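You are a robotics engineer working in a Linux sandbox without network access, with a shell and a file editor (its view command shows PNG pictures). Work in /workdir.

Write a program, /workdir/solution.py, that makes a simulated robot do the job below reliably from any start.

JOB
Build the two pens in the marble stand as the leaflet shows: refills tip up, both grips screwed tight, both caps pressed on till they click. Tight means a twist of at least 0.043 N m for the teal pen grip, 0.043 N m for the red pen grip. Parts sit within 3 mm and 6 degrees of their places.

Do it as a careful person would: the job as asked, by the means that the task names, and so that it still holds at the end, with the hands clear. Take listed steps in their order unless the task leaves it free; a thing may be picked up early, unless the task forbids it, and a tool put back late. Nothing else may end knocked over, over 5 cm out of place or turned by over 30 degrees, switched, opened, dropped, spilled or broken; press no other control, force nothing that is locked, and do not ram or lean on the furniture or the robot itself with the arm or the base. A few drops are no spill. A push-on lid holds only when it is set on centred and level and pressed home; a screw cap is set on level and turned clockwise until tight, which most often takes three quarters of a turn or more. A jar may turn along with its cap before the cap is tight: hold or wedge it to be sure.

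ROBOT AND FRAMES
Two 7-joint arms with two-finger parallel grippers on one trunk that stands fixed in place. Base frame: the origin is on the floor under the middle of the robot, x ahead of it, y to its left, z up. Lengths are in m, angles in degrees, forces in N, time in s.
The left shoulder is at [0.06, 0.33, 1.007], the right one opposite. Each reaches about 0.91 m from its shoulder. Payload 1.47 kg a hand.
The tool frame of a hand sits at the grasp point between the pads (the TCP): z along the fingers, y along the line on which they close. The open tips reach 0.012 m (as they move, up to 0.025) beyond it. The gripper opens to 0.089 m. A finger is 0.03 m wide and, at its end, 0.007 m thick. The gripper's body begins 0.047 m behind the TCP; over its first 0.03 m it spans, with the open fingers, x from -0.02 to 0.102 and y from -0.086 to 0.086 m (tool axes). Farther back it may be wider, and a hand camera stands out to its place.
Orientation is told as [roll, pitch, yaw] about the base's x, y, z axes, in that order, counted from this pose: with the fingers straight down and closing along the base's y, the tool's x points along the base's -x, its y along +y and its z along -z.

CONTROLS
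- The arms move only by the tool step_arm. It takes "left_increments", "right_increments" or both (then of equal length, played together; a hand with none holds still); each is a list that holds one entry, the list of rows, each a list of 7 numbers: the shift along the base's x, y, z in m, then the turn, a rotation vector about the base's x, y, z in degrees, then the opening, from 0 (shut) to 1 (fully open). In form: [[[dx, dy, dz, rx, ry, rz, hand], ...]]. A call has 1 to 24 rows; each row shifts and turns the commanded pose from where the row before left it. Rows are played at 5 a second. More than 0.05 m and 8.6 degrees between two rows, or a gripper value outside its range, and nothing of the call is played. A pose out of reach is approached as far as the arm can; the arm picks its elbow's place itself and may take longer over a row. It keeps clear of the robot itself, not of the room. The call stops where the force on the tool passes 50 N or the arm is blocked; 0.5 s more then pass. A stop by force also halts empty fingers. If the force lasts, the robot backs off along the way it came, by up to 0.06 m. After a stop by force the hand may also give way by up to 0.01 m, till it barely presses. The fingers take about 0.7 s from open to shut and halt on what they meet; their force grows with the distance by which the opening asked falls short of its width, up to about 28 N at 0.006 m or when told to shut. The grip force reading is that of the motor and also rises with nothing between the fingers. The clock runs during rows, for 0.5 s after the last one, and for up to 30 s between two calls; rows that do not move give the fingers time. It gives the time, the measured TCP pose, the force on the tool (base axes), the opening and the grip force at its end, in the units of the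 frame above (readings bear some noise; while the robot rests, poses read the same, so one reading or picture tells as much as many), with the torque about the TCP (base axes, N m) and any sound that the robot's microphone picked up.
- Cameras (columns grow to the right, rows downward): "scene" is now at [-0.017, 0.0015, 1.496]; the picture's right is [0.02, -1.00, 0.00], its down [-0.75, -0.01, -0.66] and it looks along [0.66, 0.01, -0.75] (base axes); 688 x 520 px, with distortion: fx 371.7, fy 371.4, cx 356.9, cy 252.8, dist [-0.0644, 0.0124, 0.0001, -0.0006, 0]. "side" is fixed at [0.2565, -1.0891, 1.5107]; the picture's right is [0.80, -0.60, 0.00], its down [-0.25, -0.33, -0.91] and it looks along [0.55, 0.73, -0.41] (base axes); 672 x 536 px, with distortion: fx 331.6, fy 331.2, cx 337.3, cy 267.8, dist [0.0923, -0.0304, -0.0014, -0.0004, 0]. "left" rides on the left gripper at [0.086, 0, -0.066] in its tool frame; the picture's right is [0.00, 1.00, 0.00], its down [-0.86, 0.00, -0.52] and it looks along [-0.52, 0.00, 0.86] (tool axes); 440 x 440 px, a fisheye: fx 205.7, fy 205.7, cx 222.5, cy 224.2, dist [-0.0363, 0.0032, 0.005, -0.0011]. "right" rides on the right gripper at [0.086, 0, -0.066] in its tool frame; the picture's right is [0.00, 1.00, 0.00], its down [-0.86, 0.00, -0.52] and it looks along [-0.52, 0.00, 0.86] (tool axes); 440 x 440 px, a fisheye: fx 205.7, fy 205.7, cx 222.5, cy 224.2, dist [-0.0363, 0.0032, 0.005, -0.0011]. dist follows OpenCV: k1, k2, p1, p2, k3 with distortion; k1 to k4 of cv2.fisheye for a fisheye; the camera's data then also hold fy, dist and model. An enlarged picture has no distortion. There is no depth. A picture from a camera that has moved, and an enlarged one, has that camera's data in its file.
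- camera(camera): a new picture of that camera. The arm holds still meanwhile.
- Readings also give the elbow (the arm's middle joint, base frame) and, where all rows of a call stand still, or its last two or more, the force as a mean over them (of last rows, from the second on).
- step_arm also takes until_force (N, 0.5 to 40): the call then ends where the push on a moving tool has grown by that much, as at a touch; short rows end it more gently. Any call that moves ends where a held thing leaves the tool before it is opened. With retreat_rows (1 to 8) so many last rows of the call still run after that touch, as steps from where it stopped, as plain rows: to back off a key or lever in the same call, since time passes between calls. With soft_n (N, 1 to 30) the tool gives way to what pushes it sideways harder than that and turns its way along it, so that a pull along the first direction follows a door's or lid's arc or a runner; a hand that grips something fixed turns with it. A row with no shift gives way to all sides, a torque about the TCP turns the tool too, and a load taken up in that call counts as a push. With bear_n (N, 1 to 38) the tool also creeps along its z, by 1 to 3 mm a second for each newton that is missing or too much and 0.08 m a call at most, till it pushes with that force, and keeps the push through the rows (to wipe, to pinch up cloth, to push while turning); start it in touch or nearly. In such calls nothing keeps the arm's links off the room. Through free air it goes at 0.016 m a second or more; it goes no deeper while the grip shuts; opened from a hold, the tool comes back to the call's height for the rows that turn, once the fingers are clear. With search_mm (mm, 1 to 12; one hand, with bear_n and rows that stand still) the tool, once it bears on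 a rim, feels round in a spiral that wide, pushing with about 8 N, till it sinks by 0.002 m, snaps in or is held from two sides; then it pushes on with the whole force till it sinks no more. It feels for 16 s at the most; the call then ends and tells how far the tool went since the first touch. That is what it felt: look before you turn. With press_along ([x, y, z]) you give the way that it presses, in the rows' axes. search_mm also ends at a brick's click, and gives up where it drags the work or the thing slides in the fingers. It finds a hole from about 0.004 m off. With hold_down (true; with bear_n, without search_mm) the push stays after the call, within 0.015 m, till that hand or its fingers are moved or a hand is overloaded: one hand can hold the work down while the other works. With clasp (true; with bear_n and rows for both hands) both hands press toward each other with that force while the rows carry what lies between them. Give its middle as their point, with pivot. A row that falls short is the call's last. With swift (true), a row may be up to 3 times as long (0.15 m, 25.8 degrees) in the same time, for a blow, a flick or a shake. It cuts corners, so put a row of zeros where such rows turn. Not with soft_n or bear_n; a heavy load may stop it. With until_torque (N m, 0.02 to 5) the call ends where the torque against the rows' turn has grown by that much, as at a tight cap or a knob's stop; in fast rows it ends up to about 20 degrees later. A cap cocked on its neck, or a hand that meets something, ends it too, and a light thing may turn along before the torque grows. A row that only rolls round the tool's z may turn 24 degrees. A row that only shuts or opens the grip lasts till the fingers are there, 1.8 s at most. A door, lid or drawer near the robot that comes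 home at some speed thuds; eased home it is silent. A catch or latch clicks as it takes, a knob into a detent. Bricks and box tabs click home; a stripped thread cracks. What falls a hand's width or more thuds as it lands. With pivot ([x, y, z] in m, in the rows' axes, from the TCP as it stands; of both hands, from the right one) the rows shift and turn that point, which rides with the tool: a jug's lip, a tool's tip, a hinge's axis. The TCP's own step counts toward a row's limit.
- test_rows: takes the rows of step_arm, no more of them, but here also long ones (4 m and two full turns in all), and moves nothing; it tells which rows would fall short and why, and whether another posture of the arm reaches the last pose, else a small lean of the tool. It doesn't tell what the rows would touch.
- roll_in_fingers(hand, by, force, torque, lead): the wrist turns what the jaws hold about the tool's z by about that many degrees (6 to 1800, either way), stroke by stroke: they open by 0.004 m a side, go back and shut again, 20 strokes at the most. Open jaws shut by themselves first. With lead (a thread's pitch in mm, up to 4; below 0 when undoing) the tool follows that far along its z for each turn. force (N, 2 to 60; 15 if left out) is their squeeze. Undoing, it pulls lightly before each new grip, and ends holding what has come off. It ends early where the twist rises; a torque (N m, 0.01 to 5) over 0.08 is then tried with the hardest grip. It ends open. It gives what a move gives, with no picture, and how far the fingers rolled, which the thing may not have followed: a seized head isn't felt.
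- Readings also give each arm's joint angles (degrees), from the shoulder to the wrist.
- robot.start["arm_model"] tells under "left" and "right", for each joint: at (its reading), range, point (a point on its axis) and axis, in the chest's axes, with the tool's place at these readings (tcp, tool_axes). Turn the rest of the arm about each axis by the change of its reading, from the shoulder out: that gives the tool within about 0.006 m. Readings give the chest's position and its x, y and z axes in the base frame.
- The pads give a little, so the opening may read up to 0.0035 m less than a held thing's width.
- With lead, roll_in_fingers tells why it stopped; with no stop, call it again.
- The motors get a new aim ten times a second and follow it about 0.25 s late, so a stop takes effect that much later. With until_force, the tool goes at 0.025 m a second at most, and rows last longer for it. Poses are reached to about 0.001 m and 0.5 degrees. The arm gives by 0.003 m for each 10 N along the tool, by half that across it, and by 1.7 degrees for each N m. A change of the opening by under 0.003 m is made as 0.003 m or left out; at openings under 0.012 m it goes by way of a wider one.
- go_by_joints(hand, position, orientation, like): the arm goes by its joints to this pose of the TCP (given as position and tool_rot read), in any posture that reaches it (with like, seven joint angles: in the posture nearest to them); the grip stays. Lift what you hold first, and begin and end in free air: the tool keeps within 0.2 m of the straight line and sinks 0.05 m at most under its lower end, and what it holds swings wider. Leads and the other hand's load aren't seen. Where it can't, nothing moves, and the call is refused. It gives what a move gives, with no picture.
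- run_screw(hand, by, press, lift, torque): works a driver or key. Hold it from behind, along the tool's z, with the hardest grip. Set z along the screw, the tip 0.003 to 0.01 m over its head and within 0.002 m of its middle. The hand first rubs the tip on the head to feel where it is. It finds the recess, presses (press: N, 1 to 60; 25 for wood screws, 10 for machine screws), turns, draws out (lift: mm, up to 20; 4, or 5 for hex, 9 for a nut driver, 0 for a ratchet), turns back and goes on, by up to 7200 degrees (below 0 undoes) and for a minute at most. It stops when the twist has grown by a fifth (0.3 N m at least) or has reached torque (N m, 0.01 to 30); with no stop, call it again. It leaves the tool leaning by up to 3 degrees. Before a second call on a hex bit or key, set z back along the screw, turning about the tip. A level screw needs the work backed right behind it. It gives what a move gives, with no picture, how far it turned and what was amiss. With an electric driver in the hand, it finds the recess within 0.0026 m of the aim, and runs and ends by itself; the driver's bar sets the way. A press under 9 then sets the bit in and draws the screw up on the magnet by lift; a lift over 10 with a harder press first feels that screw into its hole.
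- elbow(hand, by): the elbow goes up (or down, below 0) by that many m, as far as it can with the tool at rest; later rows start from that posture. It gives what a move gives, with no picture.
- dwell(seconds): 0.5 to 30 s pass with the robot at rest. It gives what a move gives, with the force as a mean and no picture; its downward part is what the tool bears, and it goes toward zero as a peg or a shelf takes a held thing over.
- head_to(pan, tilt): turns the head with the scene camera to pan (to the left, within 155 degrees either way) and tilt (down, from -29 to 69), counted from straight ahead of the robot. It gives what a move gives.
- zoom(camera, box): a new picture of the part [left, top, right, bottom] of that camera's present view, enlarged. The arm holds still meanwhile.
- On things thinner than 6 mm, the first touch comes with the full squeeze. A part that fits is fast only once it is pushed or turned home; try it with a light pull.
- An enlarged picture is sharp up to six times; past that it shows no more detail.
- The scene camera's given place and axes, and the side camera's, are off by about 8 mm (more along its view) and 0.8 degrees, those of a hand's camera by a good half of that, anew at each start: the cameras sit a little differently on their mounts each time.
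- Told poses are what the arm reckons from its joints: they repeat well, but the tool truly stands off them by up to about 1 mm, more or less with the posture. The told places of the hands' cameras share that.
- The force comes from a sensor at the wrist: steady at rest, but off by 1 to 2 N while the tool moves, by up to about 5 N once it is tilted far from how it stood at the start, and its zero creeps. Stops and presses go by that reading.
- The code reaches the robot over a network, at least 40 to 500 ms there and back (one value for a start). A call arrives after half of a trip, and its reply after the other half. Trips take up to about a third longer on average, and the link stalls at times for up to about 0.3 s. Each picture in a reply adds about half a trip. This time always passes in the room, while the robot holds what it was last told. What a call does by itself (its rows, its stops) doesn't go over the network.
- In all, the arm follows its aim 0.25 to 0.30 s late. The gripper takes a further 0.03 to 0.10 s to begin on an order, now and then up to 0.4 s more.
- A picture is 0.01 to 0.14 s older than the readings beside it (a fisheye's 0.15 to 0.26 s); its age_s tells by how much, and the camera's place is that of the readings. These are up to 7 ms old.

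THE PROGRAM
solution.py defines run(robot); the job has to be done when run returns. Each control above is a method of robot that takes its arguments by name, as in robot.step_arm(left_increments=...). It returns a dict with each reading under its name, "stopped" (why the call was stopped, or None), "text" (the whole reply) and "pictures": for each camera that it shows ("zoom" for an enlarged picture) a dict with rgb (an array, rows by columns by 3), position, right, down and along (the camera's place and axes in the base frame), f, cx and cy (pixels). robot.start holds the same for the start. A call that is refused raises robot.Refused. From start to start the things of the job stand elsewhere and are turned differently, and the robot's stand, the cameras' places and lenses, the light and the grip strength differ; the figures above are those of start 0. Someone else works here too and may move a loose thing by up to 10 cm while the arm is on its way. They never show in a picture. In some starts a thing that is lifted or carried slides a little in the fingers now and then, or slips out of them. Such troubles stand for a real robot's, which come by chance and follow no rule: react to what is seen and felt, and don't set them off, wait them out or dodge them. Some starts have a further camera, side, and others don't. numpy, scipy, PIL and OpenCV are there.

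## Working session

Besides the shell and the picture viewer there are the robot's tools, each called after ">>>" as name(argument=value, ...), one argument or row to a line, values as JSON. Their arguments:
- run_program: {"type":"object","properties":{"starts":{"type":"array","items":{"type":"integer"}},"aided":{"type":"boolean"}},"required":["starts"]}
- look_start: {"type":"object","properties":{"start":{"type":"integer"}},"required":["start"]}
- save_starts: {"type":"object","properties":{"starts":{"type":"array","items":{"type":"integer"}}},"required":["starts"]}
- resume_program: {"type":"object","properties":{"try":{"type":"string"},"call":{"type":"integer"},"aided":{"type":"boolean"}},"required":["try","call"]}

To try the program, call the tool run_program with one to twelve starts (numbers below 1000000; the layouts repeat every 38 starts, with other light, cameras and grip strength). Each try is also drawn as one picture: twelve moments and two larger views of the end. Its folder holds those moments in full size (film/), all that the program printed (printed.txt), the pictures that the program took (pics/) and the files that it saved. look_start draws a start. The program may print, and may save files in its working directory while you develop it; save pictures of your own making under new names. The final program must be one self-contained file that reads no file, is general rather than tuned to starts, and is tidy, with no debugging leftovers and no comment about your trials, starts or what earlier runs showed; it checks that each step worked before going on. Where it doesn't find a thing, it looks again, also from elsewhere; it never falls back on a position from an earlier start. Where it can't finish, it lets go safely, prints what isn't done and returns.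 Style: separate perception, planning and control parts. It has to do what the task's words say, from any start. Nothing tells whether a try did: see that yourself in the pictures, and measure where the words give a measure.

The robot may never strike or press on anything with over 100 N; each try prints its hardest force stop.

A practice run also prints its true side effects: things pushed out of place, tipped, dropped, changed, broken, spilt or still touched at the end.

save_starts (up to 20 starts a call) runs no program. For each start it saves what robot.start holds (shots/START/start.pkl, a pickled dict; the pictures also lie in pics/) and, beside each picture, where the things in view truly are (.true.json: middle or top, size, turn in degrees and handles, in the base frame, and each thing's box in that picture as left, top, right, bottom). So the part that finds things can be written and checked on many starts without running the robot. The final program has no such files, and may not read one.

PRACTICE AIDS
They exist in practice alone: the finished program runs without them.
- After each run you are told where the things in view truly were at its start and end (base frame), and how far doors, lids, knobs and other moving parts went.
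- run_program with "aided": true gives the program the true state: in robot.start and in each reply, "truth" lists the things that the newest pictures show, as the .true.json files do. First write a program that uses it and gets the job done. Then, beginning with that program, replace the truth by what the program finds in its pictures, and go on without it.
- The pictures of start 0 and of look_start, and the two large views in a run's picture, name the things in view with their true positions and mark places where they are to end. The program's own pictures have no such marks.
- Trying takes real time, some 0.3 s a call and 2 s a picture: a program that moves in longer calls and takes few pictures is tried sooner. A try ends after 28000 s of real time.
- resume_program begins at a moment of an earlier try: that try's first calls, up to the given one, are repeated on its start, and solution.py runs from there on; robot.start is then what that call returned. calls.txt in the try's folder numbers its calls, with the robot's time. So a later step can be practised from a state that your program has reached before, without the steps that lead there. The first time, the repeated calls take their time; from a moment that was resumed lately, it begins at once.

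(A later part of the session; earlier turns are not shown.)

```bash
cd /workdir && ls -la . src dev && wc -l src/* dev/*
```

```text
.:
total 84
drwxr-xr-x  9 agent agent  4096 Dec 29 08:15 .
drwxr-xr-x 22 root  root   4096 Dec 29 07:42 ..
drwxr-xr-x  2 agent agent  4096 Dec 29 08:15 __pycache__
drwxr-xr-x  2 agent agent  4096 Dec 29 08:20 dev
drwxr-xr-x  2 agent agent  4096 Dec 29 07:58 pics
drwxr-xr-x  7 agent agent  4096 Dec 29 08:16 runs
drwxr-xr-x 42 agent agent  4096 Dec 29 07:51 shots
-rw-r--r--  1 agent agent 36869 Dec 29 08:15 solution.py
drwxr-xr-x  2 agent agent  4096 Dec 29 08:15 src
drwxr-xr-x  3 agent agent  4096 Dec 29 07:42 start0
-rw-r--r--  1 agent agent   338 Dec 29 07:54 truthlib.py

dev:
total 76
drwxr-xr-x 2 agent agent 4096 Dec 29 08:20 .
drwxr-xr-x 9 agent agent 4096 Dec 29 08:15 ..
-rw-r--r-- 1 agent agent 2131 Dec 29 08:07 a1.py
-rw-r--r-- 1 agent agent 1133 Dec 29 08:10 a2.py
-rw-r--r-- 1 agent agent 1817 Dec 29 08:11 a3.py
-rw-r--r-- 1 agent agent  841 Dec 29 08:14 a4.py
-rw-r--r-- 1 agent agent  559 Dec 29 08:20 a5.py
-rwxr-xr-x 1 agent agent  219 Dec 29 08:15 build.sh
-rw-r--r-- 1 agent agent 1352 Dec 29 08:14 devlib.py
-rw-r--r-- 1 agent agent 2054 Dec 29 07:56 e1.py
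-rw-r--r-- 1 agent agent 1892 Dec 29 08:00 e2.py
-rw-r--r-- 1 agent agent 1059 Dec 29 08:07 e3.py
-rw-r--r-- 1 agent agent 2419 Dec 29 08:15 e4.py
-rw-r--r-- 1 agent agent 1318 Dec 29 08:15 ecommon.py
-rw-r--r-- 1 agent agent 2259 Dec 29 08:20 hooks.py
-rw-r--r-- 1 agent agent  620 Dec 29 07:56 mont.py
-rw-r--r-- 1 agent agent 4482 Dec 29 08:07 xbase.py
-rw-r--r-- 1 agent agent 1307 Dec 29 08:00 xkin.py

src:
total 48
drwxr-xr-x 2 agent agent  4096 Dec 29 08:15 .
drwxr-xr-x 9 agent agent  4096 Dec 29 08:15 ..
-rw-r--r-- 1 agent agent   516 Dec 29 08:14 00_head.py
-rw-r--r-- 1 agent agent  3246 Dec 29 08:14 10_geometry.py
-rw-r--r-- 1 agent agent  6854 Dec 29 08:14 20_shapes.py
-rw-r--r-- 1 agent agent 11346 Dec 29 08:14 30_vision.py
-rw-r--r-- 1 agent agent  3104 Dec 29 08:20 50_kinematics.py
-rw-r--r-- 1 agent agent  6366 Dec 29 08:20 70_control.py
   14 src/00_head.py
  118 src/10_geometry.py
  147 src/20_shapes.py
  226 src/30_vision.py
   59 src/50_kinematics.py
  143 src/70_control.py
   36 dev/a1.py
   20 dev/a2.py
   31 dev/a3.py
   17 dev/a4.py
   10 dev/a5.py
    5 dev/build.sh
   23 dev/devlib.py
   38 dev/e1.py
   29 dev/e2.py
   24 dev/e3.py
   43 dev/e4.py
   18 dev/ecommon.py
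   37 dev/hooks.py
   13 dev/mont.py
   87 dev/xbase.py
   25 dev/xkin.py
 1163 total
```

```bash
cd /workdir && cat src/00_head.py src/10_geometry.py src/20_shapes.py
```

```text
"""Builds two rollerball pens in the marble stand, following the leaflet.

Barrels, rings, refills, grips and caps are found with the hand cameras, which calibrate
themselves on the stand's sockets. The file runs from geometry through perception, planning
and control to the job itself. Lengths are in m and angles in degrees.
"""
import itertools
from dataclasses import dataclass, field, replace

import cv2
import numpy as np
from scipy.optimize import least_squares
from scipy.spatial.transform import Rotation


# ======================================================================================
# Geometry
# ======================================================================================

EX, EY, UP = np.eye(3)
SIDES = ('left', 'right')
COLOURS = ('teal', 'red')


class Trouble(Exception):
    """A step did not work out."""


def unit(v):
    v = np.asarray(v, float)
    return v / np.maximum(np.linalg.norm(v, axis=-1, keepdims=True), 1e-12)


def turn(vector):
    """The rotation matrix (or matrices) of a rotation vector in degrees."""
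    return Rotation.from_rotvec(np.asarray(vector, float), degrees=True).as_matrix()


def turn_vector(matrix):
    return Rotation.from_matrix(matrix).as_rotvec(degrees=True)


def wrap(angle, period=360.0):
    return (angle + period / 2) % period - period / 2


def heading(v):
    return float(np.degrees(np.arctan2(v[1], v[0])))


def level(angle):
    """The level unit vector with this heading."""
    return np.array([np.cos(np.radians(angle)), np.sin(np.radians(angle)), 0.0])


def angle_between(a, b):
    return float(np.degrees(np.arccos(np.clip(unit(a) @ unit(b), -1, 1))))


def swing(a, b):
    """The smallest rotation that takes direction a to direction b."""
    return turn(unit(np.cross(a, b)) * angle_between(a, b))


def apart(a, b):
    """The level distance between two points."""
    return float(np.hypot(a[0] - b[0], a[1] - b[1]))


@dataclass(frozen=True)
class Pose:
    p: np.ndarray
    R: np.ndarray = field(default_factory=lambda: np.eye(3))

    def __matmul__(self, other):
        return Pose(self.p + self.R @ other.p, self.R @ other.R)

    def __call__(self, points):
        return np.asarray(points, float) @ self.R.T + self.p

    @property
    def inverse(self):
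        return Pose(-self.R.T @ self.p, self.R.T)

    @property
    def axis(self):
        return self.R[:, 2]

    @property
    def yaw(self):
        return heading(self.R[:, 0])

    def at(self, height):
        """The point so far along the z axis."""
        return self.p + height * self.axis

    def shifted(self, shift):
        return Pose(self.p + shift, self.R)

    def turned(self, rotation, about):
        return Pose(about + rotation @ (self.p - about), rotation @ self.R)

    def toward(self, other, share):
        rotation = turn(share * turn_vector(other.R @ self.R.T))
        return Pose(self.p + share * (other.p - self.p), rotation @ self.R)

    def gap(self, other):
        """Distance and angle to another pose."""
        return (float(np.linalg.norm(other.p - self.p)),
                float(np.linalg.norm(turn_vector(other.R @ self.R.T))))


def upright(point, yaw=0.0):
    return Pose(np.array(point, float), turn(UP * yaw))


def tool_axes(azimuth, tilt):
    """Tool axes with the fingers leaning from straight down toward a heading, the camera on
    the upper side and the closing line level."""
    return turn(UP * azimuth) @ turn(-EY * tilt) @ np.diag([1.0, -1.0, -1.0])


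TOLD_ZERO = np.diag([-1.0, 1.0, -1.0])


def axes_from_told(angles):
    return Rotation.from_euler('xyz', angles, degrees=True).as_matrix() @ TOLD_ZERO


def told_from_axes(axes):
    return Rotation.from_matrix(axes @ TOLD_ZERO.T).as_euler('xyz', degrees=True).tolist()


# ======================================================================================
# Shapes of the parts and of the gripper
# ======================================================================================

@dataclass(frozen=True)
class Band:
    """A slice of a part along its axis: a cone or tube, round or hexagonal."""
    z0: float
    z1: float
    r0: float
    r1: float
    bore: float = 0.0
    hexagonal: bool = False

    def contains(self, points):
        x, y, z = np.moveaxis(points, -1, 0)
        radius = np.hypot(x, y)
        outward = np.maximum(abs(y), 0.5 * abs(y) + 0.866 * abs(x)) if self.hexagonal else radius
        limit = self.r0 + (self.r1 - self.r0) * (z - self.z0) / (self.z1 - self.z0)
        return (z > self.z0) & (z < self.z1) & (outward < limit - 1e-4) & (radius >= self.bore)


@dataclass(frozen=True)
class Shape:
    """A part in its own frame: origin at the foot, z along the axis, hexagon corners on x."""
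    bands: tuple
    circles: tuple = ()     # (radius, height) of round edges that show in a picture
    flanks: tuple = ()      # bands whose outline shows in a picture
    lines: tuple = ()       # (start, end) of straight edges that show in a picture

    @property
    def length(self):
        return max(band.z1 for band in self.bands)

    @property
    def radius(self):
        return max(max(b.r0, b.r1) * (1.155 if b.hexagonal else 1) for b in self.bands)

    def contains(self, points):
        return np.any([band.contains(points) for band in self.bands], axis=0)

    def edges(self, eye, spacing=0.0006):
        """Points and tangents of the edges, as seen from an eye in the part's frame."""
        points, tangents = [], []
        for radius, height in self.circles:
            a = np.linspace(0, 2 * np.pi, max(24, int(2 * np.pi * radius / spacing)), False)
            points.append(np.c_[radius * np.cos(a), radius * np.sin(a), np.full(len(a), height)])
            tangents.append(np.c_[-np.sin(a), np.cos(a), 0 * a])
        lines = list(self.lines)
        for band in self.flanks:
            slope = (band.r1 - band.r0) / (band.z1 - band.z0)
            cosine = (band.r0 + slope * (eye[2] - band.z0)) / max(np.hypot(*eye[:2]), 1e-9)
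            if abs(cosine) < 1:
                for sign in (-1, 1):
                    out = level(heading(eye) + sign * np.degrees(np.arccos(cosine)))
                    lines.append((band.r0 * out + band.z0 * UP, band.r1 * out + band.z1 * UP))
        for start, end in lines:
            start, end = np.array(start), np.array(end)
            seen_length = np.linalg.norm(np.cross(end - start, unit(eye - (start + end) / 2)))
            count = int(np.clip(seen_length / spacing, 3, 40))
            points.append(start + np.outer((np.arange(count) + 0.5) / count, end - start))
            tangents.append(np.tile(unit(end - start), (count, 1)))
        return np.vstack(points), np.vstack(tangents)

    def skin(self, spacing=0.004):
        """Points spread over the outside."""
        points = []
        for band in self.bands:
            for share in np.linspace(0, 1, 2 + int((band.z1 - band.z0) / spacing)):
                radius = (band.r0 + share * (band.r1 - band.r0)) * (1.155 if band.hexagonal else 1)
                height = band.z0 + share * (band.z1 - band.z0)
                points += [radius * level(a) + height * UP for a in range(0, 360, 60)]
        return np.array(points)


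def hexagon(apothem, height):
    corners = [apothem / 0.866 * level(60 * k) + height * UP for k in range(7)]
    return tuple(zip(corners[:-1], corners[1:]))


def rectangle(half_x, half_y, height):
    corners = [np.array([sx * half_x, sy * half_y, height])
               for sx, sy in ((1, 1), (-1, 1), (-1, -1), (1, -1), (1, 1))]
    return tuple(zip(corners[:-1], corners[1:]))


SHOULDER = 0.088            # height of a barrel's shoulder, on which the ring rests
HEX_BODY = Band(0, SHOULDER, 0.0085, 0.0085, hexagonal=True)
NECK = Band(SHOULDER, 0.096, 0.0067, 0.0067, 0.0053)
BARREL = Shape((HEX_BODY, NECK), ((0.0052, 0.096),), (),
               hexagon(0.0085, SHOULDER) + hexagon(0.0085, 0)
               + tuple((a, a + SHOULDER * UP) for a, _ in hexagon(0.0085, 0)))
BARREL_TOP = Shape(BARREL.bands, ((0.0052, 0.096),), (), hexagon(0.0085, SHOULDER))

RING = Shape((Band(0, 0.008, 0.0093, 0.0093, 0.0075),), ((0.0093, 0.008), (0.0074, 0.008)))

REFILL_BANDS = (Band(0, 0.103, 0.003, 0.003), Band(0.103, 0.107, 0.003, 0.0012),
                Band(0.107, 0.123, 0.0012, 0.0012), Band(0.123, 0.126, 0.0012, 0.0005))
REFILL = Shape(REFILL_BANDS, ((0.003, 0.0),), REFILL_BANDS)

GRIP_BANDS = (Band(0, 0.007, 0.005, 0.005), Band(0.007, 0.0085, 0.0081, 0.0081),
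              Band(0.0085, 0.028, 0.0058, 0.0058), Band(0.028, 0.038, 0.0058, 0.003))
GRIP = Shape(GRIP_BANDS, ((0.0081, 0.008), (0.0058, 0.028), (0.003, 0.038), (0.0016, 0.038)),
             GRIP_BANDS[2:])

CAP_BANDS = (Band(0, 0.046, 0.0085, 0.0085), Band(0.046, 0.048, 0.0085, 0.006))
CAP = Shape(CAP_BANDS, ((0.0085, 0.0), (0.0085, 0.0435)), CAP_BANDS[:1])

SOCKET = Shape((Band(-0.001, 0, 0.015, 0.015, 0.015),), ((0.015, 0.0),), (), hexagon(0.0088, 0))

FULL_OPENING = 0.089
CAMERA_MOUNT = Pose(np.array([0.086, 0, -0.066]),
                    np.array([[0, 1, 0], [-0.8562, 0, -0.5167], [-0.5167, 0, 0.8562]]).T)


def tip_reach(opening):
    """How far the finger tips stand beyond the TCP; the linkage swings them as they open."""
    return np.sqrt(0.055 ** 2 - (opening / 2 - 0.009) ** 2) - 0.030


def gripper_boxes(opening):
    """The hand as boxes (low corner, high corner) in the tool frame, mirrored in y."""
    pad, tip = opening / 2, tip_reach(opening)
    knuckle = 0.062 + 0.27 * opening
    return np.array([
        [(-0.016, pad, tip - 0.010), (0.016, pad + 0.007, tip)],
        [(-0.016, pad, tip - 0.042), (0.016, pad + 0.013, tip - 0.010)],
        [(-0.014, pad + 0.002, -0.047), (0.014, pad + 0.022, tip - 0.042)],
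        [(-0.014, pad + 0.002, -0.050), (0.014, knuckle - 0.012, tip - 0.052)],
        [(-0.014, 0.030, -0.085), (0.014, knuckle, tip - 0.062)],
        [(-0.020, 0, -0.062), (0.030, 0.052, -0.047)],
        [(-0.026, 0, -0.085), (0.034, 0.052, -0.062)],
        [(-0.038, 0, -0.160), (0.038, 0.052, -0.085)],
        [(-0.056, 0, -0.127), (-0.030, 0.019, -0.083)],
        [(0.030, 0, -0.130), (0.080, 0.010, -0.070)],
        [(0.068, 0, -0.098), (0.110, 0.020, -0.058)],
        [(-0.050, 0, -0.300), (0.050, 0.050, -0.160)]])


def box_distance(points, boxes):
    """Distance of tool-frame points from the nearest of the mirrored boxes."""
    points = np.array(points, float)
    points[..., 1] = abs(points[..., 1])
    beyond = np.maximum(boxes[:, 0] - points[..., None, :], points[..., None, :] - boxes[:, 1])
    return np.linalg.norm(np.maximum(beyond, 0), axis=-1).min(axis=-1)
```

```bash
cd /workdir && cat src/30_vision.py src/50_kinematics.py
```

```text
# ======================================================================================
# Perception: pictures and the fitting of shapes to their edges
# ======================================================================================

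def sample(image, pixels):
    """Bilinear samples of an image at pixels of any leading shape; zero outside."""
    flat = np.asarray(pixels, np.float32).reshape(-1, 2)
    padded = np.zeros((-(-len(flat) // 1024) * 1024, 2), np.float32)
    padded[:len(flat)] = flat
    values = cv2.remap(image, padded.reshape(-1, 1024, 2), None, cv2.INTER_LINEAR)
    return values.reshape(len(padded), -1)[:len(flat)].reshape(*np.shape(pixels)[:-1], -1)


class View:
    """An undistorted picture from a hand camera, with the camera's and the tool's poses."""

    def __init__(self, picture, camera, tool, opening):
        self.rgb = picture['rgb'].astype(np.float32)
        self.f = picture['f']
        self.centre = np.array([picture['cx'], picture['cy']])
        self.camera, self.tool, self.opening = camera, tool, opening
        self._slopes = {}

    def project(self, points):
        local = (points - self.camera.p) @ self.camera.R
        return self.centre + self.f * local[..., :2] / np.maximum(local[..., 2:], 1e-3)

    def rays(self, pixels):
        plane = (np.asarray(pixels, float) - self.centre) / self.f
        return unit(np.concatenate([plane, np.ones_like(plane[..., :1])], -1) @ self.camera.R.T)

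    def at_height(self, pixels, height):
        rays = self.rays(pixels)
        return self.camera.p + rays * (height - self.camera.p[2]) / rays[..., 2:]

    def pixel_size(self, point):
        return float((point - self.camera.p) @ self.camera.axis / self.f)

    def slopes(self, blur):
        """Colour gradients along columns and rows, scaled so that a step reads as its height."""
        if blur not in self._slopes:
            smooth = cv2.GaussianBlur(np.sqrt(self.rgb + 4), (0, 0), blur)
            gain = 2.5 * np.hypot(blur, 1.0) / 8
            self._slopes[blur] = [gain * cv2.Sobel(smooth, cv2.CV_32F, *d) for d in ((1, 0), (0, 1))]
        return self._slopes[blur]

    def contrast(self, pixels, normals, blur):
        """Colour steps across and along the edges that have these normals."""
        gx, gy = (sample(slope, pixels) for slope in self.slopes(blur))
        nx, ny = normals[..., :1], normals[..., 1:]
        return (np.linalg.norm(gx * nx + gy * ny, axis=-1), np.linalg.norm(gy * nx - gx * ny, axis=-1))

    def normals(self, points, tangents):
        along = unit(self.project(points + 1e-4 * tangents) - self.project(points))
        return along[..., ::-1] * [1, -1]

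    def shows(self, points, solids=()):
        """Which points lie in the picture, hidden neither by the hand nor by (shape, pose)s."""
        pixels = self.project(points)
        seen = np.all((pixels > 3) & (pixels < np.array(self.rgb.shape[1::-1]) - 4), axis=-1)
        steps = np.r_[np.arange(0.0006, 0.02, 0.0006), np.arange(0.02, 0.13, 0.002)]
        rays = points[:, None] + steps[:, None] * unit(self.camera.p - points)[:, None]
        for shape, pose in solids:
            seen &= ~shape.contains(pose.inverse(rays)).any(axis=1)
        near = self.camera.p + np.arange(0.04, 0.17, 0.003)[:, None] * unit(points - self.camera.p)[:, None]
        before = np.linalg.norm(near - self.camera.p, axis=-1) < np.linalg.norm(
            points - self.camera.p, axis=-1)[:, None] + 0.001
        blocked = box_distance(self.tool.inverse(near), gripper_boxes(self.opening)[:7]) < 0.0008
        return seen & ~(blocked & before).any(axis=1)

    def colour_at(self, points):
        return np.median(sample(self.rgb, self.project(points)), axis=0)


@dataclass(frozen=True)
class Freedom:
    """A way in which a pose is uncertain: a shift along, or a turn about, a direction."""
    direction: np.ndarray
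    span: float             # how far to search, to both sides; zero leaves it to the refinement
    sigma: float            # the expected error
    pivot: np.ndarray = None


def shifts(span, sigma=None, directions=(EX, EY)):
    return [Freedom(d, span, sigma or max(span, 0.001)) for d in directions]


def leans(pivot, sigma, span=0.0):
    return [Freedom(d, span, sigma, pivot) for d in (EX, EY)]


def displace(points, freedoms, amounts):
    """Points moved by rows of amounts, one for each freedom: turns first, then shifts."""
    amounts = np.atleast_2d(amounts)
    moved = np.broadcast_to(points, (len(amounts),) + points.shape)
    for freedom, amount in zip(freedoms, amounts.T):
        if freedom.pivot is not None and amount.any():
            rotations = turn(np.outer(amount, freedom.direction))
            moved = freedom.pivot + (moved - freedom.pivot) @ rotations.transpose(0, 2, 1)
    for freedom, amount in zip(freedoms, amounts.T):
        if freedom.pivot is None:
            moved = moved + np.outer(amount, freedom.direction)[:, None]
    return moved


def displaced_pose(pose, freedoms, amounts):
    frame = displace(pose(np.vstack([np.zeros(3), np.eye(3)])), freedoms, amounts)[0]
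    return Pose(frame[0], (frame[1:] - frame[0]).T)


@dataclass
class Fit:
    pose: Pose
    quality: float          # the share of the expected edges that were found
    matches: list           # for each view: (view, points in the shape's frame, pixels, normals)


def visible_edges(view, shape, pose, solids):
    points, tangents = shape.edges(pose.inverse(view.camera.p))
    points, tangents = pose(points), tangents @ pose.R.T
    seen = view.shows(points, [(shape, pose), *solids])
    return points[seen], view.normals(points[seen], tangents[seen])


def search_pose(views, shape, guess, freedoms, solids):
    """The best pose on a grid over the freedoms' spans, and the grid's pitch in pixels."""
    edges = [visible_edges(view, shape, guess, solids) for view in views]
    if min(len(points) for points, _ in edges) < 12:
        return guess, 3.0
    edges = [(points[::1 + len(points) // 160], normals[::1 + len(points) // 160]) for points, normals in edges]
    points = edges[0][0]
    moves = [np.linalg.norm(views[0].project(displace(points, [f], [f.span])[0])
                            - views[0].project(points), axis=1).max() for f in freedoms]
    pitch = 2.0
    while np.prod([2 * np.ceil(move / pitch) + 1 for move in moves]) > 12000:
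        pitch += 0.5
    axes = [np.linspace(-f.span, f.span, int(2 * np.ceil(move / pitch) + 1)) for f, move in zip(freedoms, moves)]
    grid = np.array(list(itertools.product(*axes)))
    scores = np.zeros(len(grid))
    for view, (points, normals) in zip(views, edges):
        for first in range(0, len(grid), 2000):
            chunk = slice(first, first + 2000)
            across, along = view.contrast(view.project(displace(points, freedoms, grid[chunk])),
                                          normals, max(1.5, 0.5 * pitch))
            scores[chunk] += (np.maximum(across - 1.5 * along, 0) / (across + 1.0)).mean(axis=1)
    scores -= 0.01 * ((grid / [f.sigma for f in freedoms]) ** 2).sum(axis=1)
    return displaced_pose(guess, freedoms, grid[np.argmax(scores)]), pitch


def match_edges(view, points, normals, reach):
    """For each edge point the pixel of a clear step within reach, and whether there is one."""
    offsets = np.arange(-reach - 1, reach + 1.01, 0.5)
    pixels = view.project(points)
    across, along = view.contrast(pixels[:, None] + offsets[:, None] * normals[:, None], normals[:, None], 1.0)
    middle = across[:, 1:-1]
    peaks = (middle >= across[:, :-2]) & (middle > across[:, 2:]) & (middle > 1.5 * along[:, 1:-1]) & (middle > 0.45)
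    merit = peaks * np.sqrt(middle) * np.exp(-0.5 * (offsets[1:-1] / reach) ** 2)
    best, rows = merit.argmax(axis=1), np.arange(len(points))
    before, peak, after = (across[rows, best + k] for k in range(3))
    refined = offsets[best + 1] + 0.25 * (before - after) / np.minimum(before - 2 * peak + after, -1e-6)
    found = merit[rows, best] > 0
    return pixels + np.where(found, refined, 0)[:, None] * normals, found


def fit_shape(views, shape, guess, freedoms, solids=()):
    """Fits a shape's edges to the views: a grid search, then a robust refinement."""
    pose, pitch = search_pose(views, shape, guess, freedoms, solids)
    sigmas = np.array([f.sigma for f in freedoms])
    fit = Fit(pose, 0.0, [])
    for reach in (pitch + 3, pitch + 1, 2.5, 2.0):
        matches, expected = [], 0
        for view in views:
            points, normals = visible_edges(view, shape, pose, solids)
            expected += len(points)
            if len(points):
                pixels, found = match_edges(view, points, normals, reach)
                matches.append((view, points[found], pixels[found], normals[found]))
        if sum(len(match[1]) for match in matches) < 12:
            return Fit(pose, 0.0, [])
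        shift = pose.p - guess.p
        here = [f if f.pivot is None else replace(f, pivot=pose(guess.inverse(f.pivot))) for f in freedoms]
        so_far = np.array([f.direction @ (shift if f.pivot is None else turn_vector(pose.R @ guess.R.T))
                           for f in freedoms])

        def misses(x):
            return np.concatenate([((view.project(displace(points, here, x * sigmas)[0]) - pixels) * normals).sum(axis=1)
                                   for view, points, pixels, normals in matches])

        def residuals(x):
            miss = misses(x)
            return np.r_[miss / (1 + miss ** 2) ** 0.25, 3 * (x + so_far / sigmas)]

        x = least_squares(residuals, np.zeros(len(freedoms)), max_nfev=12).x
        local = [(view, pose.inverse(points), pixels, normals) for view, points, pixels, normals in matches]
        pose = displaced_pose(pose, here, x * sigmas)
        fit = Fit(pose, float((abs(misses(x)) < 1.5).sum() / max(expected, 40)), local)
    return fit


def calibrate_camera(fits):
    """Solves for the camera's offset on its mount from views of fixed things.

    fits holds one list of Fits for each thing, all made with the same, uncorrected mount.
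    Gives the correction in the camera's frame, the things' places and the scatter in pixels."""
    def unpack(x):
        places = [np.r_[x[7 + 2 * k:9 + 2 * k], x[6]] * 0.001 + start for k, start in enumerate(starts)]
        return Pose(x[:3] * 0.001, turn(x[3:6])), places

    def residuals(x):
        correction, places = unpack(x)
        rows = []
        for place, thing in zip(places, fits):
            for fit in thing:
                view, points, pixels, normals = fit.matches[0]
                local = (view.camera @ correction).inverse(Pose(place, fit.pose.R)(points))
                miss = ((view.centre + view.f * local[:, :2] / local[:, 2:] - pixels) * normals).sum(axis=1)
                common = normals @ np.linalg.lstsq(normals, miss, rcond=None)[0]
                rows.append((miss - common + 0.12 * common) / np.sqrt(len(miss)) / 0.15)
        return np.concatenate(rows + [x[:3] / 8, x[3:6] / 0.6])

    height = np.mean([fit.pose.p[2] for thing in fits for fit in thing])
    starts = [np.r_[np.mean([fit.pose.p[:2] for fit in thing], axis=0), height] for thing in fits]
    solution = least_squares(residuals, np.zeros(7 + 2 * len(fits)))
    return (*unpack(solution.x), float(np.sqrt(2 * solution.cost / sum(map(len, fits)))))


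# ======================================================================================
# Planning: the arms' reach and postures
# ======================================================================================

class ArmModel:
    """Kinematics of one arm, from the model that the robot tells."""

    def __init__(self, start, side):
        model = start['arm_model'][side]
        chest = Pose(np.array(start['chest position'], float), np.array(start['chest axes'], float).T)
        self.zero = np.array(model['at'])
        self.limits = np.array(model['range'])
        self.points = chest(model['point'])
        self.axes = unit(np.array(model['axis']) @ chest.R.T)
        self.tool = chest @ Pose(np.array(model['tcp']), np.array(model['tool_axes']).T)
        self.shoulder = self.points[1]
        self.span = (np.linalg.norm(self.points[3] - self.points[1])
                     + np.linalg.norm(self.points[5] - self.points[3]))
        wrist = self.tool.inverse(self.points[5])
        self.wrist_back, self.wrist_offset = -wrist[2], np.hypot(*wrist[:2])

    def spare_reach(self, tool):
        """By how much the arm is short of full stretch at a tool pose."""
        shoulder = tool.inverse(self.shoulder)
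        return self.span - np.hypot(shoulder[2] + self.wrist_back, np.hypot(*shoulder[:2]) - self.wrist_offset)

    def bearing(self, point):
        return heading(point - self.shoulder)

    def forward(self, joints):
        """The tool's pose, its Jacobian and the joints' points."""
        moved, axes, points = Pose(np.zeros(3)), [], []
        for axis, point, rotation in zip(self.axes, self.points, turn(self.axes * (joints - self.zero)[:, None])):
            axes.append(moved.R @ axis)
            points.append(moved(point))
            moved = moved @ Pose(point - rotation @ point, rotation)
        tool, axes, points = moved @ self.tool, np.array(axes), np.array(points)
        return tool, np.vstack([np.cross(axes, tool.p - points).T, axes.T]), points

    def posture(self, tool, seed=None):
        """Joint angles for a tool pose with the elbow up and the wrist unwound, or None."""
        easy = np.array([self.bearing(tool.p) * self.axes[0, 2], 10, 0, 100, 0, 40, 0])
        joints = easy.copy() if seed is None else np.array(seed, float)
        slack = np.array([0.3, 0, 0.5, 0, 1.5, 0, 0.3])
        for step in range(70):
            pose, jacobian, _ = self.forward(joints)
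            miss = np.r_[tool.p - pose.p, 0.3 * np.radians(turn_vector(tool.R @ pose.R.T))]
            if step > 40 and np.linalg.norm(miss) < 1e-4:
                return joints
            jacobian[3:] *= 0.3
            inverse = jacobian.T @ np.linalg.inv(jacobian @ jacobian.T + 1e-4 * np.eye(6))
            change = inverse @ miss
            if step < 40:
                change -= (np.eye(7) - inverse @ jacobian) @ (0.5 * slack * np.radians(joints - easy))
            change *= min(1.0, 0.3 / max(abs(change).max(), 1e-9))
            joints = np.clip(joints + np.degrees(change), self.limits[:, 0] + 5, self.limits[:, 1] - 5)
        return None
```

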